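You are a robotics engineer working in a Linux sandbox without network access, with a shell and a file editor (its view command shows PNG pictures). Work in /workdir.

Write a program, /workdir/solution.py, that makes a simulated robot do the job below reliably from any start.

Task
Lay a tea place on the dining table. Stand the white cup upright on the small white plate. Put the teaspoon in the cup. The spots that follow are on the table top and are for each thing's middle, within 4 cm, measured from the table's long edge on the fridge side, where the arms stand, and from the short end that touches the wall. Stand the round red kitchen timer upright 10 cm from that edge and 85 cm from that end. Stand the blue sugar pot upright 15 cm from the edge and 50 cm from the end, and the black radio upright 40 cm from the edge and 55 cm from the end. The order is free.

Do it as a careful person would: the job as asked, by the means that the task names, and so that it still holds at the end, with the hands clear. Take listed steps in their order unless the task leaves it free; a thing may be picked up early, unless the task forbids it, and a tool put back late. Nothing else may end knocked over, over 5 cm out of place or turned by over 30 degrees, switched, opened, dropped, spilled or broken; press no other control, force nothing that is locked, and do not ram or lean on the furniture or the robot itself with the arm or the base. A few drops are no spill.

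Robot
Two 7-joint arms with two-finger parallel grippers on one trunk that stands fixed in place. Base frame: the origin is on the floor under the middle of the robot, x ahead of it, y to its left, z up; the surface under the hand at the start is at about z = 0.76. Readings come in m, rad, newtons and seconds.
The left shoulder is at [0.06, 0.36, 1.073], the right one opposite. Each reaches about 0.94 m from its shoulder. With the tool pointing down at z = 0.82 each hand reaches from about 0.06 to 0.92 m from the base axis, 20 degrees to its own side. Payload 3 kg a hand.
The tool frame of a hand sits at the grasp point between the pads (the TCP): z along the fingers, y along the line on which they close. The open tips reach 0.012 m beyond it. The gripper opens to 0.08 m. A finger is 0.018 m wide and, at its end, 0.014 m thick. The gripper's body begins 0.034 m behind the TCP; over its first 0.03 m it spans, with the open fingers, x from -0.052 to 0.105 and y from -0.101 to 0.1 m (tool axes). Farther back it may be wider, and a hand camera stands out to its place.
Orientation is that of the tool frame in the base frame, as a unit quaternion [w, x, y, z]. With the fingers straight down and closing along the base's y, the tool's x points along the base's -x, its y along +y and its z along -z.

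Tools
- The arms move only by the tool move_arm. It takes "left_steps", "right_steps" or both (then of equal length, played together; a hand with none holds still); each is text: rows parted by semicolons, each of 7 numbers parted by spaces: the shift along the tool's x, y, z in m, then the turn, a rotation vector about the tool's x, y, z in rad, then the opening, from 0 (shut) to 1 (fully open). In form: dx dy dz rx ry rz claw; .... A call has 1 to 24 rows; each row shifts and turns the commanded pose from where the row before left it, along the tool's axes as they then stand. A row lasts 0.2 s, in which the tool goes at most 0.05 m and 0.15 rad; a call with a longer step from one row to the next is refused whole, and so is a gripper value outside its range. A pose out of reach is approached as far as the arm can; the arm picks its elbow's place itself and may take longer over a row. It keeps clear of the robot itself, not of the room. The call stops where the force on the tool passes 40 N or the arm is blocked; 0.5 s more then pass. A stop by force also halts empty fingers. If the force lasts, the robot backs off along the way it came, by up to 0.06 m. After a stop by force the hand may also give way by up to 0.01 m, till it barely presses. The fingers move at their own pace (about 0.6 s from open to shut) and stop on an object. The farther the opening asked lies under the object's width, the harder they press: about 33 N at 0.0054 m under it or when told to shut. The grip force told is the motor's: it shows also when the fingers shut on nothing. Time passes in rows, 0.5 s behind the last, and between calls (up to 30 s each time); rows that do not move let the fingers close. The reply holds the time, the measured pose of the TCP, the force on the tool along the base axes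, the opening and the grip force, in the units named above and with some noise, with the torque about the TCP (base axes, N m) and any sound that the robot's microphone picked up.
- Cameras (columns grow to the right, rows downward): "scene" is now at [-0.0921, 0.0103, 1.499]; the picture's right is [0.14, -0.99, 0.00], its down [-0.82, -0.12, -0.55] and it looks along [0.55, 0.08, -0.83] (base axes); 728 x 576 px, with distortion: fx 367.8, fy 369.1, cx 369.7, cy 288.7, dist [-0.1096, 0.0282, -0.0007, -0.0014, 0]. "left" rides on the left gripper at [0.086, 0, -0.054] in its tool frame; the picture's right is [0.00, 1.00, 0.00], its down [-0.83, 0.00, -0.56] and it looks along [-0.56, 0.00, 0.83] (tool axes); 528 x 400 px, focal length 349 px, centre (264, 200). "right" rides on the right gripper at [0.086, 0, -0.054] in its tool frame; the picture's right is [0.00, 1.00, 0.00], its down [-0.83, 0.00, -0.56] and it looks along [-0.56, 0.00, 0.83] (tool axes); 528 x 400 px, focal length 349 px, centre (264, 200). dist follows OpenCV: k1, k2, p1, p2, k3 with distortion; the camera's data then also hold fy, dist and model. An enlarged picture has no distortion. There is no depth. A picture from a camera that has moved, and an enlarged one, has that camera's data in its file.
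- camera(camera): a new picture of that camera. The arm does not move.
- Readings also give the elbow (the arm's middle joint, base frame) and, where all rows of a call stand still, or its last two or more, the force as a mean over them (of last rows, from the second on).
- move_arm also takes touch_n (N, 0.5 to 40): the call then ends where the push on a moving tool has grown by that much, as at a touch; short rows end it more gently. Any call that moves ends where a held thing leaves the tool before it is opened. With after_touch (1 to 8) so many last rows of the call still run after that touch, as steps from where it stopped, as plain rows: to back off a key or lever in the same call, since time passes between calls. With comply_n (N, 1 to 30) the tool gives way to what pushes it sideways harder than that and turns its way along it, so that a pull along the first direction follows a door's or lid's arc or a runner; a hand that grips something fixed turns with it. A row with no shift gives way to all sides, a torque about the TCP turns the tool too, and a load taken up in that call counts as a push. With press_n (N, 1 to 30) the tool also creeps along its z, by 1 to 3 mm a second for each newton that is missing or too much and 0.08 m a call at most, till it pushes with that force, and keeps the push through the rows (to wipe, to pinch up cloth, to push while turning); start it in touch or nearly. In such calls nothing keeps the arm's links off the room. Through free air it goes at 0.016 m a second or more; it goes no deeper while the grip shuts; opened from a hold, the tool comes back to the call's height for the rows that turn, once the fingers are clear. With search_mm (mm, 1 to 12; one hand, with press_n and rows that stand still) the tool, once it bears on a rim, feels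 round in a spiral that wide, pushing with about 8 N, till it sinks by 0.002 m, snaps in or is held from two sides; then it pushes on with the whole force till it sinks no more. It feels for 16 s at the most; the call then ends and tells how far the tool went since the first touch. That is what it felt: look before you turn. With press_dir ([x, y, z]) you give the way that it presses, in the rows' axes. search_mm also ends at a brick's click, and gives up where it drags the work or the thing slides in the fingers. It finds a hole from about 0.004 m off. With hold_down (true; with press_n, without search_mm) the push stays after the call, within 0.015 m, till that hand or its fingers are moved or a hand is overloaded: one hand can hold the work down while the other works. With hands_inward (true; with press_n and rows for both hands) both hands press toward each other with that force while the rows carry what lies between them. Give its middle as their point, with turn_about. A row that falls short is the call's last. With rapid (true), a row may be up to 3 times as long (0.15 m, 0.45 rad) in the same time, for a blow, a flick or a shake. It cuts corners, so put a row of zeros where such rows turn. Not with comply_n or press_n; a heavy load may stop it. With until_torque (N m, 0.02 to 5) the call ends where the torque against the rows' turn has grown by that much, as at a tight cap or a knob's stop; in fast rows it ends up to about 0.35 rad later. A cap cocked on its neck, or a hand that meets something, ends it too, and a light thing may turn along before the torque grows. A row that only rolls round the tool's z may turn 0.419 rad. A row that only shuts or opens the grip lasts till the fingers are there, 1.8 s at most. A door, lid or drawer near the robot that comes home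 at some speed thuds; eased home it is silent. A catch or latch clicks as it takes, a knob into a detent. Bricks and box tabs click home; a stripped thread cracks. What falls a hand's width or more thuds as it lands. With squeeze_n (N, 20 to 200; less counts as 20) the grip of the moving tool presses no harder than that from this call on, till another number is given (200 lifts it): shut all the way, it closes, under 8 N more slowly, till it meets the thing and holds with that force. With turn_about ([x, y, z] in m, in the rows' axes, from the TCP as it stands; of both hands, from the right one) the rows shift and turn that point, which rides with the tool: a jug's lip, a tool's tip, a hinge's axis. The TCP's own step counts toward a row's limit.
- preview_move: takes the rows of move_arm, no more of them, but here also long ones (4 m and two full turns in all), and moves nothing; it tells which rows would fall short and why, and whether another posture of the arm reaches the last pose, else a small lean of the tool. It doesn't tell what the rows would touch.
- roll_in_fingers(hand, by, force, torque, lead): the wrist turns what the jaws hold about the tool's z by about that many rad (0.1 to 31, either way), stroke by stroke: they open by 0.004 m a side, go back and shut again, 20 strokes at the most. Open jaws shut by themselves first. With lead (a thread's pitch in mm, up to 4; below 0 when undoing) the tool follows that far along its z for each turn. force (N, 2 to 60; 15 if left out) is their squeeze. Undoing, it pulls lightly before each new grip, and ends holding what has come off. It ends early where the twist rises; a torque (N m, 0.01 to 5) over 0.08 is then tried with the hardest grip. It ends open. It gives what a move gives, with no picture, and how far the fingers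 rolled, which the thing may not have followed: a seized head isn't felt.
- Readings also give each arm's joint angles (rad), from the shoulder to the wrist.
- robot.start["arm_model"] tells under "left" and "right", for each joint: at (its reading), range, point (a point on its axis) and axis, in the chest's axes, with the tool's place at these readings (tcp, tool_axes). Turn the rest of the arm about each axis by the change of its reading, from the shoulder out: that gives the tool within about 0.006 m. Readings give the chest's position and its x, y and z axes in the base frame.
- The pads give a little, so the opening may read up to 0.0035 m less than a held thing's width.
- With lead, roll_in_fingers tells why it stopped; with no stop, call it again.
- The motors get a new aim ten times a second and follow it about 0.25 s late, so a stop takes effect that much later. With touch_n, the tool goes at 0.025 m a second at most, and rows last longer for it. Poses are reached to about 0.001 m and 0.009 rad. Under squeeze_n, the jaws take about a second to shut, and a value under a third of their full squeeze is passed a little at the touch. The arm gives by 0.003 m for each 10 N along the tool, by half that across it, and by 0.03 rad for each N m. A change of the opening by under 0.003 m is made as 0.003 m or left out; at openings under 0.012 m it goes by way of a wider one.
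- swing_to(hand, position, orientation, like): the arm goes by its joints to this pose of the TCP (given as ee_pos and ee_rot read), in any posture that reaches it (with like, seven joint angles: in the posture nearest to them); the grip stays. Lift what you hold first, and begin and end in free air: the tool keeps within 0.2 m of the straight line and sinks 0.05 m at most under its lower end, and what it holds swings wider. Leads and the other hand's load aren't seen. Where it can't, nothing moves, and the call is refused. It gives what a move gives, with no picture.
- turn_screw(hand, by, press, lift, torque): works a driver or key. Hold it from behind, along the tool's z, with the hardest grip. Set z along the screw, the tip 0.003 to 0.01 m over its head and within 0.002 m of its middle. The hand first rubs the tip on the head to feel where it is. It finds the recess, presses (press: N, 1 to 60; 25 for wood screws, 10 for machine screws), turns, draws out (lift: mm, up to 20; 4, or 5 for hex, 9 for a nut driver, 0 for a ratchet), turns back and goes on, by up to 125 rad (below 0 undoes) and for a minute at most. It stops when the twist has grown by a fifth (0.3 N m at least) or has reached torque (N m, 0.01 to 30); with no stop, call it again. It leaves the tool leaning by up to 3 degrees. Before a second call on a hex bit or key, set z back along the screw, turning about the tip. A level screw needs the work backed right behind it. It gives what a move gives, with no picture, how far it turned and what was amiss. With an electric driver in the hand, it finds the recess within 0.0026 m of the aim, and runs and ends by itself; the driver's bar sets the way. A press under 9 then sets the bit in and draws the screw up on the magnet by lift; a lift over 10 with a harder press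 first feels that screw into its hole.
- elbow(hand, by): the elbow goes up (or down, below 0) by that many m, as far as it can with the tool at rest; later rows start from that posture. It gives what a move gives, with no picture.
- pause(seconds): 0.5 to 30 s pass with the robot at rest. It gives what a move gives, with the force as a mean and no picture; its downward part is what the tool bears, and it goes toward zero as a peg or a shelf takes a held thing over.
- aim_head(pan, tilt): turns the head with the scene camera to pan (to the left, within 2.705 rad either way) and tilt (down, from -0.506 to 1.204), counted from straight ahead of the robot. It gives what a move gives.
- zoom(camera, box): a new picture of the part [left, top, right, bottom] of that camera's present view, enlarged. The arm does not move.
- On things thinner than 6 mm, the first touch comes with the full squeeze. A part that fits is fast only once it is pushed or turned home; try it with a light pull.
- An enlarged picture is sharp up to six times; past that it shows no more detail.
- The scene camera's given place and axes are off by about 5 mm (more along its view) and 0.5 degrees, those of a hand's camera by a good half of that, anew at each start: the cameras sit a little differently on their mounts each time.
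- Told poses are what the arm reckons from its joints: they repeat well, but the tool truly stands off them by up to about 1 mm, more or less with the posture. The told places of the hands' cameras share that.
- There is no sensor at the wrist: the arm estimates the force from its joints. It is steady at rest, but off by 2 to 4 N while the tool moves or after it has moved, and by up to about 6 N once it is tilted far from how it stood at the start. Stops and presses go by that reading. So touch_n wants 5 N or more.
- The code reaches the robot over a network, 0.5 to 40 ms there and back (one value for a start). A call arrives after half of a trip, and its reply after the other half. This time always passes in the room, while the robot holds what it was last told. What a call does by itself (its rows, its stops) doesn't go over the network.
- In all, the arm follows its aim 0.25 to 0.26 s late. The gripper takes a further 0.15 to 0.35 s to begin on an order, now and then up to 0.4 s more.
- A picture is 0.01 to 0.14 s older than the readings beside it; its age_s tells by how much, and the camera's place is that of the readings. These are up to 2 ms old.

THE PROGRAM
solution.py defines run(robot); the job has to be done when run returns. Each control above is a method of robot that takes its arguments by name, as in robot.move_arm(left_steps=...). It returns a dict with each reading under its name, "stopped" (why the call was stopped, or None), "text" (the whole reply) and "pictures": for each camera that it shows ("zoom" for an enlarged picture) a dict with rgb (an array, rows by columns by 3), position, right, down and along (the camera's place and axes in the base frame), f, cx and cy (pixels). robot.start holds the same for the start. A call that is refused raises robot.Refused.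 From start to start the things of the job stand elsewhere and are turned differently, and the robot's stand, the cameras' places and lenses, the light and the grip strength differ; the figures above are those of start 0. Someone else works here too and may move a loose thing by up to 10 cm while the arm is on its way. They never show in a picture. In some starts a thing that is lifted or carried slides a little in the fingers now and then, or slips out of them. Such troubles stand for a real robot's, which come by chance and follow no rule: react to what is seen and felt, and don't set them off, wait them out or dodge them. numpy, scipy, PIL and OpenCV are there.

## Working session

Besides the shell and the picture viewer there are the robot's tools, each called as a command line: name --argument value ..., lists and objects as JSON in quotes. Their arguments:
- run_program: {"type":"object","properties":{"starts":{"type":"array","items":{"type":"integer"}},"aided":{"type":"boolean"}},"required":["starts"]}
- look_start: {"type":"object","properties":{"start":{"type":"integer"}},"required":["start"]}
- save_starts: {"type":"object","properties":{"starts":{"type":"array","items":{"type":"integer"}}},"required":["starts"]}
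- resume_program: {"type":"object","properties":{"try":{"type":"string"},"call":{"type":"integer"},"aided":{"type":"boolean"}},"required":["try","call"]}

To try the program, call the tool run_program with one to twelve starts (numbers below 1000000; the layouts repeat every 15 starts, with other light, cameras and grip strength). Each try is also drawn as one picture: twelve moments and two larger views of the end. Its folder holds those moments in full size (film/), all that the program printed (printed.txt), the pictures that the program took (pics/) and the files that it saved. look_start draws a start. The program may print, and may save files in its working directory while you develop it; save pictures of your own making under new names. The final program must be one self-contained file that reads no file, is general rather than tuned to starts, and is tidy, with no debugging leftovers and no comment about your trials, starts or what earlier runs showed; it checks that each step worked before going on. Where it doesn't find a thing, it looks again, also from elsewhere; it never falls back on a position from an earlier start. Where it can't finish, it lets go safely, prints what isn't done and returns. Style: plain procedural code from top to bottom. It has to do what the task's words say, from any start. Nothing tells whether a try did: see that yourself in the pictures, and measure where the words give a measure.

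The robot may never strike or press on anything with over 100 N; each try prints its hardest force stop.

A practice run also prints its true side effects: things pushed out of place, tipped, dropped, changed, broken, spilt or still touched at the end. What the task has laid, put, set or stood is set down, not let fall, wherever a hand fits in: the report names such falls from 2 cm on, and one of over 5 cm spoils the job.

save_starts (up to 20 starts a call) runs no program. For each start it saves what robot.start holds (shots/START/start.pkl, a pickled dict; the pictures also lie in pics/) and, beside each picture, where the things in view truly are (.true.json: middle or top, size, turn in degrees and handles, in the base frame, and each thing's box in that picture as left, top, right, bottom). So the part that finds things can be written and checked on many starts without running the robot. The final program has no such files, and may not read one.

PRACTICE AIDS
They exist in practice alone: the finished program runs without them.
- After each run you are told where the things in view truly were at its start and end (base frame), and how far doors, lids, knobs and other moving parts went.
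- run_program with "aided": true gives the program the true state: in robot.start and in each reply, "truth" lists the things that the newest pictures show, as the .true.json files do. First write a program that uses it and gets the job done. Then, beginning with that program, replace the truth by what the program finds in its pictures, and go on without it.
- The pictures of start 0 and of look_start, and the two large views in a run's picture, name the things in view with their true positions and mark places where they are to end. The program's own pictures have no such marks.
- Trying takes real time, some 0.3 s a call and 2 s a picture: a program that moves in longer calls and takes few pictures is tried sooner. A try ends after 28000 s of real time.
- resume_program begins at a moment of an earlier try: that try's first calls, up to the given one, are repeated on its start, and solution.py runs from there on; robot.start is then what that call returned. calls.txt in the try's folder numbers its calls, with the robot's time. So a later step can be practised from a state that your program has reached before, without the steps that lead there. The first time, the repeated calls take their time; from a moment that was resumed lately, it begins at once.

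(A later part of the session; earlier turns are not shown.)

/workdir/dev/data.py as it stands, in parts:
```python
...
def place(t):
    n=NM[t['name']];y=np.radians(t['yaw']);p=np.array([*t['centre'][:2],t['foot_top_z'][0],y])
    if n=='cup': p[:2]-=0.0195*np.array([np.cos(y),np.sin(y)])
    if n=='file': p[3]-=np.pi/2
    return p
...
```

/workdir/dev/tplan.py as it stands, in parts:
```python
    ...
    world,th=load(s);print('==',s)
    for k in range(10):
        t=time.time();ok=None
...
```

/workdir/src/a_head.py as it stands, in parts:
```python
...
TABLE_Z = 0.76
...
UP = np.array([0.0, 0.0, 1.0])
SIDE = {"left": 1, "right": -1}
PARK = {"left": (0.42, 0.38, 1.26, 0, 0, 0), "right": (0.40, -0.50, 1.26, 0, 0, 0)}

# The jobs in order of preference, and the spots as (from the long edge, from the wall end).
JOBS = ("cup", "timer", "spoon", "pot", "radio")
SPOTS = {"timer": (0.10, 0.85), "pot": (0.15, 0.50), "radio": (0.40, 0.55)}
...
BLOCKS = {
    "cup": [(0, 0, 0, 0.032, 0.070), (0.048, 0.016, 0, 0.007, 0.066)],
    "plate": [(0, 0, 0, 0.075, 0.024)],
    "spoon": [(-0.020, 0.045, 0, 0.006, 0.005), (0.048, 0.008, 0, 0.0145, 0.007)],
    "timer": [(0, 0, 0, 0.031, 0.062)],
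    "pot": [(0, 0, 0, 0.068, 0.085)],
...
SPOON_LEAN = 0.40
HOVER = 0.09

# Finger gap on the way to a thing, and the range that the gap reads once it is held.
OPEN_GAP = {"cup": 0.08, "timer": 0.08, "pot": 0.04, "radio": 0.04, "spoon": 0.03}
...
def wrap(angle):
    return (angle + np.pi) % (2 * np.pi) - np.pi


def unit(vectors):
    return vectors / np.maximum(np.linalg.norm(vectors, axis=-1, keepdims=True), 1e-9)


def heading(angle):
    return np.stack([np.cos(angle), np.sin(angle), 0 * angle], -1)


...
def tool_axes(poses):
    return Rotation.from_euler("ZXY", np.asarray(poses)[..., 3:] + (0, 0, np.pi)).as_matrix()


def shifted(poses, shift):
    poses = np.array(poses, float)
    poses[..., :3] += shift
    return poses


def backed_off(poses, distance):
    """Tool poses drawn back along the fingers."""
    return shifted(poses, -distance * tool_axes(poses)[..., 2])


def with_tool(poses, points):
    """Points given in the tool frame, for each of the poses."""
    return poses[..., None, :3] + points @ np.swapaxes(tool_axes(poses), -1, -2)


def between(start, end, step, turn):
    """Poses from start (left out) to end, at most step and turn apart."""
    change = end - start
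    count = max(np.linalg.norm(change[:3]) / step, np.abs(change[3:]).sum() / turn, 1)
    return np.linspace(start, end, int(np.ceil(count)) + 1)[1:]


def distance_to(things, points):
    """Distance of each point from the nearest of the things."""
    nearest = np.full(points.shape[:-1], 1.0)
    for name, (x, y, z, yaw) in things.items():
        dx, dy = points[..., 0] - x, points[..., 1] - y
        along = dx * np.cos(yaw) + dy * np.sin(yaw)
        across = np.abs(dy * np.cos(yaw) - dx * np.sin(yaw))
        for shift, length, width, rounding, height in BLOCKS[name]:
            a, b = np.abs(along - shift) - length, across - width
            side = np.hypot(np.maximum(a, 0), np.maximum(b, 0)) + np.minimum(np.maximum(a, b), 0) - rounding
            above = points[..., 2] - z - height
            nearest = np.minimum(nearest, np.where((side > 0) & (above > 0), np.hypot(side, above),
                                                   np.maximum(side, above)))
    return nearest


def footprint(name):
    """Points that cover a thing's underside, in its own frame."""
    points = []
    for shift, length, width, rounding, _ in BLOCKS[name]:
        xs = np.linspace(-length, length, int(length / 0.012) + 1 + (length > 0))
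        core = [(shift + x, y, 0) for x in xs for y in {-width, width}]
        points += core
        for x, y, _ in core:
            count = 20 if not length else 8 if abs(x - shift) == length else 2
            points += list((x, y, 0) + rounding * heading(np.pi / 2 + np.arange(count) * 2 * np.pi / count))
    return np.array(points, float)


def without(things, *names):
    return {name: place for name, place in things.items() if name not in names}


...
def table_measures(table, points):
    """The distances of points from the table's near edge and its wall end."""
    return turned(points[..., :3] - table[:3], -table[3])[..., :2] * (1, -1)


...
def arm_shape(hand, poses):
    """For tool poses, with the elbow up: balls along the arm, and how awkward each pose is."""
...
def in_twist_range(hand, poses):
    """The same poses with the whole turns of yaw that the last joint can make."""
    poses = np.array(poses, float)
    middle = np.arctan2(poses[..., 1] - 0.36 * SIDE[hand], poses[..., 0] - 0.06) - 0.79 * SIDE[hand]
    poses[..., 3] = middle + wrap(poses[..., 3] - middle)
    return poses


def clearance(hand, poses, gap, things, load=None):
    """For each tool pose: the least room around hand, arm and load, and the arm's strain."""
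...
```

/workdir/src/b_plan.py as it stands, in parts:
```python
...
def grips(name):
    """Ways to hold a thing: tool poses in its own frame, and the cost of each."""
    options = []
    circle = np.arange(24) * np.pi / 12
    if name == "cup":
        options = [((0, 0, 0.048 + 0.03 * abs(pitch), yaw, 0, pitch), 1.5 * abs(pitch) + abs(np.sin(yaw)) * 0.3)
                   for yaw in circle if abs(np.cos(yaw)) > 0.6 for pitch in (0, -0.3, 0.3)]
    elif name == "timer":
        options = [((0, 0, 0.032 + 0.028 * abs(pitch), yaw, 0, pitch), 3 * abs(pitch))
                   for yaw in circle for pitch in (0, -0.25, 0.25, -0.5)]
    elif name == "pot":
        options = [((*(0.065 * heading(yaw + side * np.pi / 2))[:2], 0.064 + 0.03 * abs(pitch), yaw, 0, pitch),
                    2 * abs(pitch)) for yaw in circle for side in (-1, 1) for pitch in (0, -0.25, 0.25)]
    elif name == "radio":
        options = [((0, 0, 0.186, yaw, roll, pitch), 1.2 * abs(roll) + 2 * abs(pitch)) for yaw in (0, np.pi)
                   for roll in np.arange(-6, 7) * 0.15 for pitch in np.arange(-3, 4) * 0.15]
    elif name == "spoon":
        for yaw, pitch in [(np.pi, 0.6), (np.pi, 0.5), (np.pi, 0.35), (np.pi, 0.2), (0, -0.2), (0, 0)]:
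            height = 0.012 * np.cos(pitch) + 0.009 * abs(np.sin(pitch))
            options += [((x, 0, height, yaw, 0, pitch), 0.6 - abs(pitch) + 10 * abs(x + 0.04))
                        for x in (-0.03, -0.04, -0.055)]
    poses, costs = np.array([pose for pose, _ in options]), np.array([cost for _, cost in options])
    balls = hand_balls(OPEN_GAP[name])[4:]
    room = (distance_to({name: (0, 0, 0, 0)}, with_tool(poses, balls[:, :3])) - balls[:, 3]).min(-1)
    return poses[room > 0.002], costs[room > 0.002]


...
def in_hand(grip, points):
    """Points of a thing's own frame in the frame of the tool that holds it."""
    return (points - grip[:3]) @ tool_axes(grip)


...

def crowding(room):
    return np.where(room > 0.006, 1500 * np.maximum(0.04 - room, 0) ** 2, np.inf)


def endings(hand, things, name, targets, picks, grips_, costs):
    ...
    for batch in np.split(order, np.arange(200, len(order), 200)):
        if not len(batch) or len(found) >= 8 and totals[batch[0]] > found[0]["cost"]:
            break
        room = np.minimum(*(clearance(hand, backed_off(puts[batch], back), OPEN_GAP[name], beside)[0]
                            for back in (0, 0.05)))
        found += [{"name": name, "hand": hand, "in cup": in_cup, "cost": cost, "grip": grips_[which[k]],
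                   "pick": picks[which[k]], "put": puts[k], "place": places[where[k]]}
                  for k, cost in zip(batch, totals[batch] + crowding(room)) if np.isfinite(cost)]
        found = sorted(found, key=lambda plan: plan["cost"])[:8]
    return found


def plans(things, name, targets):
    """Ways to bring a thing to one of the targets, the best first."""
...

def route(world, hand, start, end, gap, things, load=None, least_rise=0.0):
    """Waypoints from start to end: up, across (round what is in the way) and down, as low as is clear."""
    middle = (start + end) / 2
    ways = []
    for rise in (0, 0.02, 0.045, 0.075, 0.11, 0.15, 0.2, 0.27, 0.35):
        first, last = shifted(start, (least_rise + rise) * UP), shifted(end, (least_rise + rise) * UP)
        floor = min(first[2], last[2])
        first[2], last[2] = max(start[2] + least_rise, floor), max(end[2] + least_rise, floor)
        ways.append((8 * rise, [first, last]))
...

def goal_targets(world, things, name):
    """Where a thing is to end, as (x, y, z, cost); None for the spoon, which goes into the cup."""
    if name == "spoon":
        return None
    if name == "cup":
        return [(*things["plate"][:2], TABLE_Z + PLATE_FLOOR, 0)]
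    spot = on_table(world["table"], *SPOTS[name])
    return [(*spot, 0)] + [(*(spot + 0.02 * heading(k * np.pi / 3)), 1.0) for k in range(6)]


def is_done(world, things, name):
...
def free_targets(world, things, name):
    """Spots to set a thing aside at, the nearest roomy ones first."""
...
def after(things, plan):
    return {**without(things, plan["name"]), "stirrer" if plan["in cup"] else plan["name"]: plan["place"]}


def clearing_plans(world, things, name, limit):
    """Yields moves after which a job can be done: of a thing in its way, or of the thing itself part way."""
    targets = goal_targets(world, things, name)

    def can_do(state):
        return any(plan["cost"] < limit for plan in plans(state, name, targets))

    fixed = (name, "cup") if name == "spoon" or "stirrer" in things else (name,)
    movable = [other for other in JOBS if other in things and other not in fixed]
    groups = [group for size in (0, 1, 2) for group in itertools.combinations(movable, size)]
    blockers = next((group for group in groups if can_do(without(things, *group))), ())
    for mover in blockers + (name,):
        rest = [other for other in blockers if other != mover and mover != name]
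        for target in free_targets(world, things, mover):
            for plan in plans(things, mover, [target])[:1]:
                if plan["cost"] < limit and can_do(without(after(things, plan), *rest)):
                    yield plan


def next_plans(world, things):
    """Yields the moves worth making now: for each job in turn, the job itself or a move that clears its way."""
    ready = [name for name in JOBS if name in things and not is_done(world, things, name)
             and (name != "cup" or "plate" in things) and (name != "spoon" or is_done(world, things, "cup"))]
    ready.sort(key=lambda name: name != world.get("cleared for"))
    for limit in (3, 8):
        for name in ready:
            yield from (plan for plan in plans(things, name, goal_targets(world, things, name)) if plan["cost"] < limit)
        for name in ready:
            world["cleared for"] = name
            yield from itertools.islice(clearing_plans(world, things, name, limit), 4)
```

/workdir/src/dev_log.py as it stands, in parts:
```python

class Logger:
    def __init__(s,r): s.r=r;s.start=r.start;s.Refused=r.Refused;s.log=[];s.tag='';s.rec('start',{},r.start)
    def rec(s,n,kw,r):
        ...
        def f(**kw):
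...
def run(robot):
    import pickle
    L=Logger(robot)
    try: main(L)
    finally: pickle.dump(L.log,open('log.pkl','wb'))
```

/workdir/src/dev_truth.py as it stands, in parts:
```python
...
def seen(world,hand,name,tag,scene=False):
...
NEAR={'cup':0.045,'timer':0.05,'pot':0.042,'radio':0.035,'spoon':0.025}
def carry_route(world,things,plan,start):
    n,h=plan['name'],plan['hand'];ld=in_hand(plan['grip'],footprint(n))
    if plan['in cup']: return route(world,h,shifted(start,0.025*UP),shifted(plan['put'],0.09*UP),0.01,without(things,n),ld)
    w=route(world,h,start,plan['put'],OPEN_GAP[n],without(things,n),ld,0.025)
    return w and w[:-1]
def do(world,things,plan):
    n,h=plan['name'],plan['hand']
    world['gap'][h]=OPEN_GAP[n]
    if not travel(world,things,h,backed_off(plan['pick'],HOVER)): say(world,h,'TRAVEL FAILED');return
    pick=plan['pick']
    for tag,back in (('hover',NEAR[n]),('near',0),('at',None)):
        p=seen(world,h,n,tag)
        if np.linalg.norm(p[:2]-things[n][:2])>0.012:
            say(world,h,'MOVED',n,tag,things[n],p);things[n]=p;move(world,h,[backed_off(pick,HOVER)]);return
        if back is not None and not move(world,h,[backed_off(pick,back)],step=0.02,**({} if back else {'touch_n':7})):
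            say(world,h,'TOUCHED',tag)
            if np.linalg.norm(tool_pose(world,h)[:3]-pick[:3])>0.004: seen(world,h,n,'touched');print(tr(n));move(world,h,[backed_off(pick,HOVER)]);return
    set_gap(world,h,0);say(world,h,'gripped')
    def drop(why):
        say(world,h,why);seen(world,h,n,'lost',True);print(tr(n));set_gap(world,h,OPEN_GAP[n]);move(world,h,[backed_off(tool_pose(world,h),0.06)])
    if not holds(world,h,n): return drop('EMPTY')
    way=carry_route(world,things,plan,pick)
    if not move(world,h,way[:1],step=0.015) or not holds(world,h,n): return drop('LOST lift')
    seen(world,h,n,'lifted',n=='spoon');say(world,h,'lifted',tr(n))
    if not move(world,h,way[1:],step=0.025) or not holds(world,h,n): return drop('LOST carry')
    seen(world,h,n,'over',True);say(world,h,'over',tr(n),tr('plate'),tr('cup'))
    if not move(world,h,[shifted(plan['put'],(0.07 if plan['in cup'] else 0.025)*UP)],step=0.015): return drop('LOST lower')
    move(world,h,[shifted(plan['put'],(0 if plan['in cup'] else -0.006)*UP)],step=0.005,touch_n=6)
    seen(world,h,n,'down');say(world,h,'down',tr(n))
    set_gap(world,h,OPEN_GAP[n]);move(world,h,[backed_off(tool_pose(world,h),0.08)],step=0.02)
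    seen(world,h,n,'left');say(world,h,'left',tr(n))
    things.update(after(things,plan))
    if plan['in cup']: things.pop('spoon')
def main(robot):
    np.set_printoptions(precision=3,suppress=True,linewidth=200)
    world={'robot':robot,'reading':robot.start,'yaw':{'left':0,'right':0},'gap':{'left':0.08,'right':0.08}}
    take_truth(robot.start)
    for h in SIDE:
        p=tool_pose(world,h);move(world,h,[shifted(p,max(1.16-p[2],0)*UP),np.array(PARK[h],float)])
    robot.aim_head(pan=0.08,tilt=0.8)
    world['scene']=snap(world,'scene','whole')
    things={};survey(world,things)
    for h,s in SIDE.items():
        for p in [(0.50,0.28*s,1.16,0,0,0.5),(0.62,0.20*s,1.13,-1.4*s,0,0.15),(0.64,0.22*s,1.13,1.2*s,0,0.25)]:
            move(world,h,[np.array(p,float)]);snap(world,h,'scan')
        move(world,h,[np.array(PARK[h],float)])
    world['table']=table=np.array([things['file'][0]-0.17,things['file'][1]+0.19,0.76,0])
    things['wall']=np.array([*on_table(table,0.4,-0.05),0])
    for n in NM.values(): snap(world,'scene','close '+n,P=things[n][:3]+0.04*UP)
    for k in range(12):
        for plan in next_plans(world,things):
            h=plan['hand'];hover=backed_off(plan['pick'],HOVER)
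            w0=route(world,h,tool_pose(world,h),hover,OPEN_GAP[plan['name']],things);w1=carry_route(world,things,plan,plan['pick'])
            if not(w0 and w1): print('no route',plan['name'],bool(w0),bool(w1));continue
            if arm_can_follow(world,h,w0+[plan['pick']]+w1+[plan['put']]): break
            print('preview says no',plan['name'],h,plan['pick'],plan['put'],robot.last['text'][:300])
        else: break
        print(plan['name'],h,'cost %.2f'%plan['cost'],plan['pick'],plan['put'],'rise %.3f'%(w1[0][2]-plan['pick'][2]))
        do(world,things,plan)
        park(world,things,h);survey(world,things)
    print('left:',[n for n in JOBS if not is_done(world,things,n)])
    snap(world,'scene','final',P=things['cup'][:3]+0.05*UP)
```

```bash
cd /workdir && cat > src/c_move.py <<'E'


# ---------------------------------------------------------------- moving

def tool_pose(world, hand):
    w, x, y, z = world["reading"][hand + "_ee_rot"]
    yaw, roll, pitch = Rotation.from_quat([x, y, z, w]).as_euler("ZXY")
    return in_twist_range(hand, [*world["reading"][hand + "_ee_pos"], yaw, roll, wrap(pitch - np.pi)])


def finger_gap(world, hand):
    return world["reading"][hand + "_finger_gap"]


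def rows_text(poses, gap):
    """The rows that lead from each pose to the next."""
    axes = tool_axes(poses)
    shifts = np.einsum("nji,nj->ni", axes[:-1], np.diff(poses[:, :3], axis=0))
    turns = Rotation.from_matrix(np.swapaxes(axes[:-1], 1, 2) @ axes[1:]).as_rotvec()
    return ";".join(" ".join(f"{value:.5f}" for value in (*shift, *turn, gap / 0.08))
                    for shift, turn in zip(shifts, turns))


def move(world, hand, waypoints, step=0.04, **options):
    """Goes through the waypoints; False if the arm was stopped or ended somewhere else."""
    poses = [tool_pose(world, hand)]
    for waypoint in waypoints:
        if np.abs(waypoint - poses[-1]).max() > 2e-4:
            poses += [poses[-1]] * (len(poses) > 1) + list(between(poses[-1], waypoint, step, 0.13))
    for first in range(1, len(poses), 22):
        here, batch = tool_pose(world, hand), poses[first:first + 22]
        rows = rows_text(np.array([here, *between(here, batch[0], 0.048, 0.145), *batch[1:]]), world["gap"][hand])
        world["reading"] = world["robot"].move_arm(**{hand + "_steps": rows}, **options)
        miss = tool_pose(world, hand) - batch[-1]
        if world["reading"]["stopped"] or np.linalg.norm(miss[:3]) > 0.02 or np.abs(miss[3:]).sum() > 0.12:
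            return False
    return True


def set_gap(world, hand, gap):
    world["gap"][hand] = gap
    world["reading"] = world["robot"].move_arm(**{hand + "_steps": f"0 0 0 0 0 0 {gap / 0.08:.4f}"})


def arm_can_follow(world, hand, waypoints):
    poses = [tool_pose(world, hand)]
    for waypoint in waypoints:
        poses += list(between(poses[-1], waypoint, 1.0, 1.0))
    reply = world["robot"].preview_move(**{hand + "_steps": rows_text(np.array(poses[:25]), 0.08)})
    return hand + " hand would fall short" not in reply


def raise_elbow(world, hand):
    """Brings the elbow back to the top, where the plans take it to be."""
    top = arm_shape(hand, tool_pose(world, hand))[0][5]
    if np.linalg.norm(world["reading"][hand + "_elbow"] - top) > 0.05:
        b=world["reading"][hand + "_elbow"];t=world['reading']['clock']
        world["reading"] = world["robot"].elbow(hand=hand, by=0.15)
        print('   ELBOW',top,b,world["reading"][hand + "_elbow"],world['reading']['clock']-t,world["reading"][hand + "_joint angles"])


def travel(world, things, hand, end):
    """Takes an empty hand to a pose by a clear way."""
    way = route(world, hand, tool_pose(world, hand), end, max(finger_gap(world, hand), world["gap"][hand]), things)
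    return way is not None and move(world, hand, way)


def park(world, things, hand):
    """Takes a hand up and out of the scene camera's view, with the arm in its usual posture."""
    here = tool_pose(world, hand)
    if np.abs(here - PARK[hand]).max() < 0.03:
        return True
    if here[2] < CLEAR_Z - 0.01:
        shoulder = np.array([0.06, 0.36 * SIDE[hand]])
        reach = np.clip(np.linalg.norm(here[:2] - shoulder), 0.45, 0.65)
        above = np.array([*(shoulder + reach * unit(here[:2] - shoulder)), CLEAR_Z, here[3], 0, 0])
        if not travel(world, things, hand, above):
            print('PARK fallback')
            move(world, hand, [shifted(tool_pose(world, hand), 0.04 * UP), above], touch_n=12)
        if tool_pose(world, hand)[2] < CLEAR_Z - 0.03:
            return False
    world["reading"] = world["robot"].swing_to(hand=hand, position=list(PARK[hand][:3]), orientation=[0, 0, 1, 0],
                                               like=PARK_JOINTS[hand])
    return not world["reading"]["stopped"]
E
python3 - <<'E'
import re
p='/workdir/src/a_head.py';s=open(p).read()
s=s.replace('''(0.40, -0.50, 1.26, 0, 0, 0)}
''','''(0.40, -0.50, 1.26, 0, 0, 0)}
PARK_JOINTS = {"left": [-0.05, -0.6, 0, 2.16, 0, 1.58, -0.05], "right": [-0.39, -0.6, 0, 2.14, 0, 1.58, -0.39]}
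CLEAR_Z = 1.16
''')
open(p,'w').write(s)
p='/workdir/src/b_plan.py';s=open(p).read()
s=s.replace('''        options = [((0, 0, 0.186, yaw, roll, pitch), 1.2 * abs(roll) + 2 * abs(pitch)) for yaw in (0, np.pi)
                   for roll in np.arange(-6, 7) * 0.15 for pitch in np.arange(-3, 4) * 0.15]''','''        options = [((0, 0, 0.186 + 0.004 * abs(roll), yaw, roll, pitch), 1.2 * abs(roll) + 2 * abs(pitch))
                   for yaw in (0, np.pi) for roll in np.arange(-3, 4) * 0.15 for pitch in np.arange(-3, 4) * 0.15]''')
s=s.replace('''def goal_targets(world''','''def carry_way(world, things, plan, start):
    """Waypoints that lift the held thing and bring it above where it is let go."""
    name, hand = plan["name"], plan["hand"]
    others, load = without(things, name), in_hand(plan["grip"], footprint(name))
    if plan["in cup"]:
        return route(world, hand, shifted(start, LIFT * UP), shifted(plan["put"], 0.09 * UP), 0.01, others, load)
    way = route(world, hand, start, plan["put"], OPEN_GAP[name], others, load, LIFT)
    return way and way[:-1]


def workable(world, things, name, targets, limit):
    """Yields the plans under the cost limit that have clear ways to the thing and on to its place."""
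    for plan in plans(things, name, targets):
        if plan["cost"] < limit:
            plan["approach"] = route(world, plan["hand"], np.array(PARK[plan["hand"]], float),
                                     backed_off(plan["pick"], HOVER), OPEN_GAP[name], things)
            plan["carry"] = plan["approach"] and carry_way(world, things, plan, plan["pick"])
            if plan["carry"]:
                yield plan


def goal_targets(world''')
s=s.replace('''        return any(plan["cost"] < limit for plan in plans(state, name, targets))''','''        return any(workable(world, state, name, targets, limit))''')
s=s.replace('''            for plan in plans(things, mover, [target])[:1]:
                if plan["cost"] < limit and can_do(without(after(things, plan), *rest)):''','''            for plan in itertools.islice(workable(world, things, mover, [target], limit), 1):
                if can_do(without(after(things, plan), *rest)):''')
s=s.replace('''            yield from (plan for plan in plans(things, name, goal_targets(world, things, name)) if plan["cost"] < limit)''','''            yield from workable(world, things, name, goal_targets(world, things, name), limit)''')
open(p,'w').write(s)
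p='/workdir/src/a_head.py';s=open(p).read()
s=s.replace("HOVER = 0.09\n","HOVER = 0.09\nLIFT = 0.025\n");open(p,'w').write(s)
p='/workdir/src/dev_truth.py';s=open(p).read()
s=re.sub(r"def carry_route.*?def do\(","def do(",s,flags=re.S).replace('carry_route','carry_way')
s=s.replace("    pick=plan['pick']\n","    pick=plan['pick'];raise_elbow(world,h)\n")
s=s.replace("""        p=tool_pose(world,h);move(world,h,[shifted(p,max(1.16-p[2],0)*UP),np.array(PARK[h],float)])""","        park(world,{},h)")
s=s.replace("        move(world,h,[np.array(PARK[h],float)])\n","        park(world,{},h)\n")
s=s.replace("""            h=plan['hand'];hover=backed_off(plan['pick'],HOVER)
            w0=route(world,h,tool_pose(world,h),hover,OPEN_GAP[plan['name']],things);w1=carry_way(world,things,plan,plan['pick'])
            if not(w0 and w1): print('no route',plan['name'],bool(w0),bool(w1));continue
""","            h=plan['hand'];w0,w1=plan['approach'],plan['carry']\n")
s=s.replace("'yaw':{'left':0,'right':0},","").replace("range(12)","range(10)")
s=s.replace("    seen(world,h,n,'over',True);","    raise_elbow(world,h);seen(world,h,n,'over',True);")
open(p,'w').write(s)
p='/workdir/src/dev_log.py';s=open(p).read()
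s=s.replace("""    try: main(L)
    finally: pickle.dump(L.log,open('log.pkl','wb'))""","""    import io,contextlib
    buf=io.StringIO()
    try:
        with contextlib.redirect_stdout(buf): main(L)
    finally:
        pickle.dump(L.log,open('log.pkl','wb'));open('out.txt','w').write(buf.getvalue());print(buf.getvalue().splitlines()[-1][:200])""")
open(p,'w').write(s)
E
cat dev/tplan.py
```

```text
import sys,time,json
exec(open('src/a_head.py').read()+open('src/b_plan.py').read())
np.set_printoptions(precision=3,suppress=True,linewidth=200)
NM={'tea cup':'cup','dessert plate':'plate','teaspoon':'spoon','kitchen timer':'timer','sugar pot':'pot','radio':'radio','recipe file':'file'}
def load(s):
    th={}
    for c in ['scene','left','right']:
        for t in json.load(open(f'shots/{s}/pics/000_{c}.true.json'))['things']:
            if t['name'] in NM:
                n=NM[t['name']];y=np.radians(t['yaw']);p=np.array([*t['centre'][:2],0.76,y])
                if n=='cup': p[:3]-=0.0195*heading(y)
                if n=='file': p[3]-=np.pi/2
                th[n]=p
    table=np.array([th['file'][0]-0.17,th['file'][1]+0.19,0.76,0])
    th['wall']=np.array([*on_table(table,0.4,-0.05),0])
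    return {'table':table},th
if __name__=='__main__':
  for s in map(int,sys.argv[1:]):
    world,th=load(s);print('==',s)
    for k in range(10):
        t=time.time();ok=None
        for p in next_plans(world,th):
            n=p['name'];h=p['hand']
            r0=route(world,h,np.array(PARK[h],float),backed_off(p['pick'],0.08),OPEN_GAP[n],th)
            ld=in_hand(p['grip'],footprint(n))
            if p['in cup']: r1=route(world,h,shifted(p['pick'],0.025*UP),shifted(p['put'],0.085*UP),0.01,without(th,n),ld)
            else: r1=route(world,h,p['pick'],p['put'],OPEN_GAP[n],without(th,n),ld,0.025)
            if r0 is None or r1 is None: print('   no route',n,r0 is None,r1 is None);continue
            ok=p;break
        if not ok: break
        print(' ',n,h,'cost %.2f'%p['cost'],p['pick'],p['put'],len(r0),len(r1),'rise %.3f'%(r1[0][2]-p['pick'][2]),'%.1fs'%(time.time()-t))
        th=after(th,p)
    print('  left:',[n for n in JOBS if not is_done(world,th,n)])
```

```bash
cd /workdir && python3 - <<'E'
import re
s=open('dev/tplan.py').read()
s=s[:s.index("if __name__")]+'''def trial(world,th,verbose=True):
    out=[];T=time.time()
    for k in range(12):
        t=time.time();p=next(next_plans(world,th),None)
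        if not p: break
        n=p['name'];h=p['hand'];rise=p['carry'][0][2]-p['pick'][2]
        if verbose: print(' ',n,h,'cost %.2f'%p['cost'],p['pick'],p['put'],'rise %.3f'%rise,'%.1fs'%(time.time()-t))
        out.append('%s:%s%.1f%s'%(n,h[0],p['cost'],'^%.2f'%rise if rise>0.05 else ''))
        th=after(th,p)
    print(' '.join(out),'| left:',[n for n in JOBS if not is_done(world,th,n)],'%.0fs'%(time.time()-T))
if __name__=='__main__':
  for s in map(int,sys.argv[1:]):
    world,th=load(s);print(s,end=' ');trial(world,th,len(sys.argv)<4)
'''
open('dev/tplan.py','w').write(s)
E
python3 dev/tplan.py 8; python3 dev/tplan.py 0 1 2 3 4 5 6 7 9 10 11 12 13 14
```

```text
8   cup right cost 0.10 [ 0.495 -0.323  0.808  0.925  0.     0.   ] [ 0.637 -0.016  0.813  0.925  0.     0.   ] rise 0.045 0.2s
  timer left cost 0.07 [ 0.71   0.365  0.792 -0.524  0.     0.   ] [ 0.48  -0.09   0.792 -0.524  0.     0.   ] rise 0.045 0.2s
  spoon left cost 1.03 [ 0.61   0.184  0.775 -1.571  0.     0.6  ] [ 0.663 -0.031  0.892 -0.524  0.    -0.571] rise 0.025 0.1s
  pot left cost 0.02 [ 0.461  0.22   0.824 -0.436  0.     0.   ] [ 0.503  0.201  0.824 -0.436  0.     0.   ] rise 0.025 0.2s
  radio right cost 0.00 [ 0.768 -0.229  0.946  0.175  0.     0.   ] [ 0.74  -0.21   0.946  0.175  0.     0.   ] rise 0.025 1.4s
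  radio left cost 1.91 [ 0.74  -0.21   0.948  0.175 -0.45  -0.3  ] [ 0.78   0.21   0.948  0.698 -0.45  -0.3  ] rise 0.175 1.0s
cup:r0.1 timer:l0.1 spoon:l1.0 pot:l0.0 radio:r0.0 radio:l1.9^0.18 | left: [] 3s
0 cup:r0.1 timer:l1.3 spoon:l0.9 pot:r0.0 radio:r1.3 | left: [] 1s
1 cup:r0.1 timer:l0.7 spoon:l1.8 pot:r0.0 radio:r1.0 | left: [] 1s
2 cup:r0.2 timer:l0.2 pot:r0.0 spoon:l2.3 radio:r1.1 | left: [] 1s
3 cup:l0.0 timer:l0.9 spoon:l1.5 pot:r0.0 radio:r0.8 | left: [] 1s
4 cup:l0.1 timer:r0.4 spoon:l0.9 pot:l0.0 radio:r1.4 | left: [] 1s
5 cup:r0.1 timer:l0.1 spoon:l0.9 pot:r0.1 radio:r1.3 | left: [] 1s
6 cup:r0.2 timer:l0.3 pot:r0.0 radio:r1.1 spoon:l3.0 spoon:l2.0^0.14 | left: [] 3s
7 cup:r0.2 timer:l0.9 spoon:l2.2 pot:r0.0 radio:r1.1 | left: [] 1s
9 cup:r0.9 timer:l0.1 spoon:l0.4 pot:l0.0 radio:r0.0 radio:l1.2^0.10 | left: [] 3s
10 cup:l0.0 timer:r0.2^0.10 spoon:l1.9 pot:l0.1 radio:r1.1 | left: [] 1s
11 cup:r0.1 timer:l2.4 spoon:r2.0^0.07 pot:r0.0 radio:r1.3 | left: [] 1s
12 cup:l0.2 timer:l0.1 spoon:r1.5 pot:r0.0 radio:r0.8 | left: [] 1s
13 cup:r0.1 timer:l1.0 spoon:l1.3 pot:r0.0 radio:r1.1 | left: [] 1s
14 cup:l0.6 timer:l0.2^0.10 spoon:l1.2 pot:l0.0 radio:l2.8 | left: [] 1s
```

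```bash
cd /workdir && python3 - <<'E'
p='/workdir/src/b_plan.py';s=open(p).read()
a=s.index("def workable(");b=s.index("def goal_targets(")
s=s[:a]+'''def best_plan(world, things, name, targets):
    """The cheapest plan with clear ways to the thing and on to its place; a high carry counts against it."""
    best = NO_PLAN
    for plan in plans(things, name, targets):
        if plan["cost"] >= best["cost"]:
            break
        if any(plan["hand"] == hand and np.abs(plan["pick"] - pick).max() < 0.01 for hand, pick in world["failed"]):
            continue
        plan["approach"] = route(world, plan["hand"], np.array(PARK[plan["hand"]], float),
                                 backed_off(plan["pick"], HOVER), OPEN_GAP[name], things)
        plan["carry"] = plan["approach"] and carry_way(world, things, plan, plan["pick"])
        if plan["carry"]:
            plan["cost"] += 15 * (plan["carry"][0][2] - plan["pick"][2] - LIFT)
            best = min(best, plan, key=cost_of)
    return best


'''+s[b:]
s=s[:s.index("def clearing_plans(")]+'''def job_plan(world, things, name):
    """The best plan that does a job in one move."""
    needed = {"cup": ("cup", "plate")}.get(name, (name,))
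    if any(thing not in things for thing in needed) or name == "spoon" and not is_done(world, things, "cup"):
        return NO_PLAN
    return best_plan(world, things, name, goal_targets(world, things, name))


def best_order(world, things, jobs, known):
    """The plans for these jobs in their cheapest order; jobs that no order allows are left out."""
    if jobs not in known:
        orders = [[]]
        for name in jobs:
            plan = job_plan(world, things, name)
            if plan is not NO_PLAN:
                rest = tuple(other for other in jobs if other != name)
                orders.append([plan] + best_order(world, after(things, plan), rest, known))
        known[jobs] = min(orders, key=lambda order: round(sum(cost_of(plan) - NO_PLAN["cost"] for plan in order), 1))
    return known[jobs]


def helping_plan(world, things, name, limit):
    """A move that makes a job easier than the limit: of a thing in its way, or of the thing itself part way."""
    fixed = (name, "cup") if name == "spoon" or "stirrer" in things else (name,)
    movable = [other for other in JOBS if other in things and other not in fixed]
    groups = (group for size in (1, 2) for group in itertools.combinations(movable, size))
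    blockers = next((group for group in groups if cost_of(job_plan(world, without(things, *group), name)) < limit - 1), ())
    best = NO_PLAN
    for mover in blockers + (name,):
        for target in free_targets(world, things, mover):
            plan = best_plan(world, things, mover, [target])
            if 1 + cost_of(plan) < limit:
                rest = [other for other in blockers if mover not in (other, name)]
                total = 1 + cost_of(plan) + len(rest) + cost_of(job_plan(world, without(after(things, plan), *rest), name))
                if total < limit:
                    best, limit = plan, total - 0.1
    return best


def next_plan(world, things):
    """The move to make now: the first of the best order, or one that helps a job which is hard in any order."""
    jobs = tuple(name for name in JOBS if name in things and not is_done(world, things, name))
    order = best_order(world, things, jobs, {})
    for name in jobs:
        cost = next((cost_of(plan) for plan in order if plan["name"] == name), NO_PLAN["cost"])
        if cost > 3 and (name != "spoon" or is_done(world, things, "cup")):
            plan = helping_plan(world, things, name, cost)
            if plan is not NO_PLAN:
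                return plan
    return order[0] if order else NO_PLAN
'''
s=s.replace('''def crowding(room):''','''def cost_of(plan):
    return plan["cost"]


def crowding(room):''').replace('key=lambda plan: plan["cost"]','key=cost_of')
open(p,'w').write(s)
p='/workdir/src/a_head.py';s=open(p).read()
s=s.replace("LIFT = 0.025\n",'LIFT = 0.025\nNO_PLAN = {"cost": 10.0}\n').replace('JOBS = ("cup", "timer", "spoon", "pot", "radio")','JOBS = ("timer", "pot", "radio", "cup", "spoon")');open(p,'w').write(s)
s=open('dev/tplan.py').read()
s=s.replace("p=next(next_plans(world,th),None)","p=next_plan(world,th)").replace("if not p: break","if p is NO_PLAN: break").replace("{'table':table}","{'table':table,'failed':[]}")
open('dev/tplan.py','w').write(s)
E
export OMP_NUM_THREADS=1; (python3 dev/tplan.py 0 1 2 3 4 5 6 7 > /tmp/a.txt &  python3 dev/tplan.py 8 9 10 11 12 13 14 > /tmp/b.txt; wait); cat /tmp/a.txt /tmp/b.txt
```

```text
Still running in the background as job /tmp/bash_jobs.1000/6c462ad5adbe (pid 1750).
```

```bash
cat /tmp/a.txt /tmp/b.txt; ps aux | grep tplan | head; uptime
```

```text
agent     1881  0.0  0.0   4320  2680 ?        S    14:50   0:00 grep tplan
 14:50:01 up  1:12,  0 users,  load average: 2.08, 1.78, 0.99
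```

```bash
cd /workdir && pkill -f tplan; sleep 1; cat /tmp/a.txt /tmp/b.txt; python3 - <<'E'
p='/workdir/src/b_plan.py';s=open(p).read()
a=s.index("def route(");b=s.index("def carry_way(")
s=s[:a]+'''def clear_ways(world, hand, ways, gap, things, load):
    """Those of the ways (first, middle and last pose) that keep their distance; coarse samples are tried first."""
    ends = ways[:, ::2]
    end_room = np.minimum(clearance(hand, ends, gap, things, load)[0], 0.018)
    alive = np.nonzero((end_room > 0.002).all(-1))[0]
    for count in (1, 2, 4, 8, 16):
        shares = ((np.arange(count) + 0.5) / count * 2 - 1)[:, None]
        first, via, last = (ways[alive, None, k] for k in range(3))
        poses = via + np.abs(shares) * (np.where(shares < 0, first, last) - via)
        room, strain = clearance(hand, poses, gap, things, load)
        gone = np.linalg.norm(poses[:, :, None, :3] - ends[alive, None, :, :3], axis=-1)
        good = np.isfinite(strain) & (room >= np.minimum((end_room[alive, None] + 0.15 * gone).min(-1), 0.02) - 0.002)
        if load is not None:
            points = with_tool(poses, load)
            inward = table_measures(world["table"], points.mean(-2))[..., 0]
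            least = table_measures(world["table"], with_tool(ends[0], load).mean(-2))[..., 0].min()
            good &= (points[..., 2].min(-1) > TABLE_Z + 0.012) & (inward > min(0.07, least - 0.005))
        alive = alive[good.all(-1)]
        if not len(alive):
            break
    return ways[alive]


def route(world, hand, start, end, gap, things, load=None, least_rise=0.0, most_rise=0.35):
    """Waypoints from start to end: up, across (round what is in the way) and down, as low as is clear."""
    asides = np.array([(dx, dy, 0) for dx, dy in itertools.product(np.arange(-4, 5) * 0.06, repeat=2)])
    for rise in [rise for rise in (0, 0.02, 0.045, 0.075, 0.11, 0.15, 0.2, 0.27, 0.35) if rise <= most_rise]:
        first, last = shifted(start, least_rise * UP), shifted(end, least_rise * UP)
        floor = min(first[2], last[2]) + rise
        first[2], last[2] = max(first[2], floor), max(last[2], floor)
        vias = shifted(np.tile((first + last) / 2, (len(asides), 1)), asides)
        lengths = np.linalg.norm((vias - first)[:, :3], axis=1) + np.linalg.norm((vias - last)[:, :3], axis=1)
        order = np.argsort(lengths + 0.2 * np.linalg.norm(asides, axis=1))
        order = order[lengths[order] < lengths.min() + 0.3]
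        for batch in np.split(order, (1, 12)):
            ways = np.stack(np.broadcast_arrays(first, vias[batch], last), 1)
            for way in clear_ways(world, hand, ways, gap, things, load):
                return [first, last, end] if batch[0] == order[0] else [*way, end]
    return None


'''+s[b:]
s=s.replace('''def carry_way(world, things, plan, start):''','''def carry_way(world, things, plan, start, most_rise=0.35):''')
s=s.replace('''        return route(world, hand, shifted(start, LIFT * UP), shifted(plan["put"], 0.09 * UP), 0.01, others, load)
    way = route(world, hand, start, plan["put"], OPEN_GAP[name], others, load, LIFT)''','''        over = shifted(plan["put"], 0.09 * UP)
        return route(world, hand, shifted(start, LIFT * UP), over, 0.01, others, load, 0, most_rise)
    way = route(world, hand, start, plan["put"], OPEN_GAP[name], others, load, LIFT, most_rise)''')
a=s.index('''        plan["approach"] = route(''');b=s.index("    return best\n\n\ndef goal_targets")
s=s[:a]+'''        plan["carry"] = carry_way(world, things, plan, plan["pick"], (best["cost"] - plan["cost"] - 0.1) / 15)
        plan["approach"] = plan["carry"] and route(world, plan["hand"], np.array(PARK[plan["hand"]], float),
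                                                   backed_off(plan["pick"], HOVER), OPEN_GAP[name], things)
        if plan["approach"]:
            plan["cost"] += 15 * (plan["carry"][0][2] - plan["pick"][2] - LIFT)
            best = plan
'''+s[b:]
s=s.replace('''if plan["cost"] >= best["cost"]:''','''if plan["cost"] > best["cost"] - 0.1:''')
open(p,'w').write(s)
p='/workdir/src/a_head.py';s=open(p).read()
a=s.index("def distance_to(");b=s.index("def footprint(")
s=s[:a]+'''def distance_to(things, points):
    """Distance of each point from the nearest of the things."""
    xs, ys, zs = np.moveaxis(points, -1, 0).astype(np.float32, order="C")
    nearest = np.ones_like(xs)
    for name, place in things.items():
        x, y, z, cos, sin = np.float32([*place[:3], np.cos(place[3]), np.sin(place[3])])
        along, across = (xs - x) * cos + (ys - y) * sin, np.abs((ys - y) * cos - (xs - x) * sin)
        for shift, length, width, rounding, height in BLOCKS[name]:
            side = outside(np.abs(along - shift) - length, across - width) - rounding
            nearest = np.minimum(nearest, outside(side, zs - z - height))
    return nearest


'''+s[b:]
s=s.replace('''def distance_to(''','''def outside(a, b):
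    """Signed distance from the corner a <= 0, b <= 0."""
    return np.sqrt(np.maximum(a, 0) ** 2 + np.maximum(b, 0) ** 2) + np.minimum(np.maximum(a, b), 0)


def distance_to(''')
open(p,'w').write(s)
E
export OMP_NUM_THREADS=1; timeout 200 python3 -m cProfile -s tottime dev/tplan.py 0 2>&1 | head -28 | cut -c1-170
```

```text
0 timer:l1.3 cup:r0.4 spoon:l0.9 pot:r0.0 radio:r1.3 | left: [] 47s
1 timer:l0.2 radio:r1.0 cup:r0.4 spoon:l2.1 pot:r0.0 | left: [] 75s
2 timer:l0.2 pot:r0.0 cup:r0.5 spoon:l2.3 radio:r1.1 | left: [] 123s
3 cup:l0.3 timer:l0.9 spoon:l1.5 pot:r0.0 radio:r0.8 | left: [] 76s
4 cup:l0.4 timer:r0.4 pot:l0.0 spoon:l0.9 radio:r1.4 | left: [] 69s
5 timer:l0.1 cup:r0.4 spoon:l1.0 pot:l0.1 radio:r1.3 | left: [] 31s
6 timer:l0.6 pot:r0.0 cup:r0.5 spoon:l4.1 radio:r1.1 | left: [] 108s
7 timer:l1.2 cup:r0.5 spoon:l2.2 pot:r0.0 radio:r1.1 | left: [] 78s
8 radio:r0.2 cup:r1.5^0.10 spoon:l1.2 pot:l0.0 radio:l2.3^0.18 timer:l2.0^0.14 | left: [] 186s
9 radio:r0.3 radio:l0.2 cup:r1.2 timer:l0.1 spoon:l2.9 pot:l0.0 | left: [] 52s
10 cup:l0.3 timer:l0.7 pot:l0.0 spoon:l1.9 radio:r1.1 | left: [] 96s
11 timer:l2.8 cup:r0.5 spoon:r2.1 pot:r0.0 radio:r1.3 | left: [] 67s
12 cup:l0.5 timer:l0.1 spoon:r1.5 pot:r0.0 radio:r0.8 | left: [] 76s
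13 timer:l1.3 cup:r0.4 spoon:l1.3 pot:r0.0 radio:r1.1 | left: [] 50s
14 timer:l0.5 cup:l0.9 radio:l2.8 spoon:l1.2 pot:l0.0 | left: [] 82s
0          582910 function calls (566731 primitive calls) in 0.819 seconds

   Ordered by: internal time

   ncalls  tottime  percall  cumtime  percall filename:lineno(function)
    88/85    0.123    0.001    0.129    0.002 {built-in method _imp.create_dynamic}
      966    0.073    0.000    0.073    0.000 {method 'read' of '_io.BufferedReader' objects}
      488    0.069    0.000    0.069    0.000 {built-in method marshal.loads}
    88/57    0.022    0.000    0.283    0.005 {built-in method _imp.exec_dynamic}
       23    0.018    0.001    0.019    0.001 <string>:73(tool_axes)
  695/111    0.017    0.000    0.032    0.000 _parser.py:511(_parse)
    510/1    0.016    0.000    0.820    0.820 {built-in method builtins.exec}
  706/668    0.012    0.000    0.037    0.000 {built-in method builtins.__build_class__}
      966    0.011    0.000    0.011    0.000 {built-in method _io.open_code}
     2589    0.010    0.000    0.010    0.000 {built-in method posix.stat}
      966    0.010    0.000    0.097    0.000 <frozen importlib._bootstrap_external>:1211(get_data)
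      241    0.009    0.000    0.009    0.000 {built-in method builtins.eval}
     1039    0.008    0.000    0.038    0.000 <frozen importlib._bootstrap_external>:1621(find_spec)
63209/61895    0.007    0.000    0.008    0.000 {built-in method builtins.len}
 1284/111    0.007    0.000    0.016    0.000 _compiler.py:37(_compile)
     2182    0.006    0.000    0.017    0.000 _docscrape.py:67(read_to_condition)
      134    0.006    0.000    0.012    0.000 inspect.py:900(cleandoc)
     1656    0.006    0.000    0.014    0.000 _docscrape.py:168(_is_at_section)
        1    0.006    0.006    0.010    0.010 pickle.py:1(<module>)
      310    0.006    0.000    0.006    0.000 <string>:100(outside)
     1824    0.006    0.000    0.006    0.000 {method 'sub' of 're.Pattern' objects}
     1108    0.006    0.000    0.006    0.000 {method 'findall' of 're.Pattern' objects}
    36785    0.006    0.000    0.006    0.000 {built-in method builtins.isinstance}
```

```bash
cd /workdir && export OMP_NUM_THREADS=1; timeout 200 python3 dev/tplan.py 0 2>&1 | tail -8 | cut -c1-170
```

```text
  File "<string>", line 350, in route
  File "<string>", line 317, in clear_ways
  File "<string>", line 197, in clearance
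  File "<string>", line 90, in with_tool
  File "<string>", line 74, in tool_axes
  File "scipy/spatial/transform/_rotation.pyx", line 1428, in scipy.spatial.transform._rotation.Rotation.from_euler
  File "scipy/spatial/transform/_rotation.pyx", line 541, in scipy.spatial.transform._rotation._format_angles
ValueError: Expected `angles` to be at most 2-dimensional with width equal to number of axes specified, got (1, 2, 3) for shape
```

```bash
cd /workdir && python3 - <<'E'
p='/workdir/src/a_head.py';s=open(p).read()
s=s.replace('''    return Rotation.from_euler("ZXY", np.asarray(poses)[..., 3:] + (0, 0, np.pi)).as_matrix()
''','''    """The tool's x, y and z as the columns of a matrix."""
    yaw, roll, pitch = (np.asarray(poses, float)[..., k, None] for k in (3, 4, 5))
    ahead, left = heading(yaw[..., 0]), heading(yaw[..., 0] + np.pi / 2)
    jaws, up = np.cos(roll) * left + np.sin(roll) * UP, np.cos(roll) * UP - np.sin(roll) * left
    return np.stack([np.sin(pitch) * up - np.cos(pitch) * ahead, jaws, -np.sin(pitch) * ahead - np.cos(pitch) * up], -1)
''')
open(p,'w').write(s)
exec(s)
P=np.random.randn(5,6);print(np.abs(tool_axes(P)-Rotation.from_euler("ZXY",P[:,3:]+(0,0,np.pi)).as_matrix()).max())
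E
export OMP_NUM_THREADS=1; timeout 200 python3 -m cProfile -s tottime dev/tplan.py 0 2>&1 | head -24 | cut -c1-170
```

```text
3.3306690738754696e-16
0   timer left cost 1.33 [ 0.661  0.421  0.799 -0.297  0.     0.25 ] [ 0.43  -0.14   0.799 -0.82   0.     0.25 ] rise 0.025 8.6s
  cup right cost 0.38 [ 0.468 -0.379  0.808 -0.332  0.     0.   ] [ 0.638 -0.139  0.813 -0.332  0.     0.   ] rise 0.045 2.0s
  spoon left cost 0.87 [ 0.56   0.134  0.775 -1.571  0.     0.6  ] [ 0.659 -0.16   0.892 -0.785  0.    -0.571] rise 0.025 0.8s
  pot right cost 0.01 [0.483 0.213 0.824 0.96  0.    0.   ] [0.533 0.173 0.824 0.96  0.    0.   ] rise 0.025 0.3s
  radio right cost 1.29 [ 0.84  -0.289  0.948 -1.03   0.45   0.   ] [ 0.73   0.16   0.948 -0.768  0.45   0.   ] rise 0.025 0.1s
timer:l1.3 cup:r0.4 spoon:l0.9 pot:r0.0 radio:r1.3 | left: [] 12s
         3943769 function calls (3927450 primitive calls) in 12.416 seconds

   Ordered by: internal time

   ncalls  tottime  percall  cumtime  percall filename:lineno(function)
    12977    2.718    0.000    5.637    0.000 <string>:109(distance_to)
   267186    2.664    0.000    2.664    0.000 <string>:104(outside)
    18957    0.841    0.000    1.568    0.000 <string>:73(tool_axes)
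     4900    0.739    0.000    2.868    0.001 <string>:163(arm_shape)
    87248    0.601    0.000    0.679    0.000 shape_base.py:380(stack)
    62204    0.458    0.000    0.864    0.000 <string>:62(heading)
    68728    0.414    0.000    0.414    0.000 {method 'reduce' of 'numpy.ufunc' objects}
    13099    0.310    0.000    1.185    0.000 <string>:92(with_tool)
     9800    0.240    0.000    0.625    0.000 numeric.py:1556(cross)
     1104    0.216    0.000    8.324    0.008 <string>:318(clear_ways)
    84754    0.181    0.000    0.281    0.000 numeric.py:1420(normalize_axis_tuple)
      178    0.153    0.001    2.349    0.013 <string>:274(endings)
     4642    0.147    0.000    8.549    0.002 <string>:198(clearance)
```

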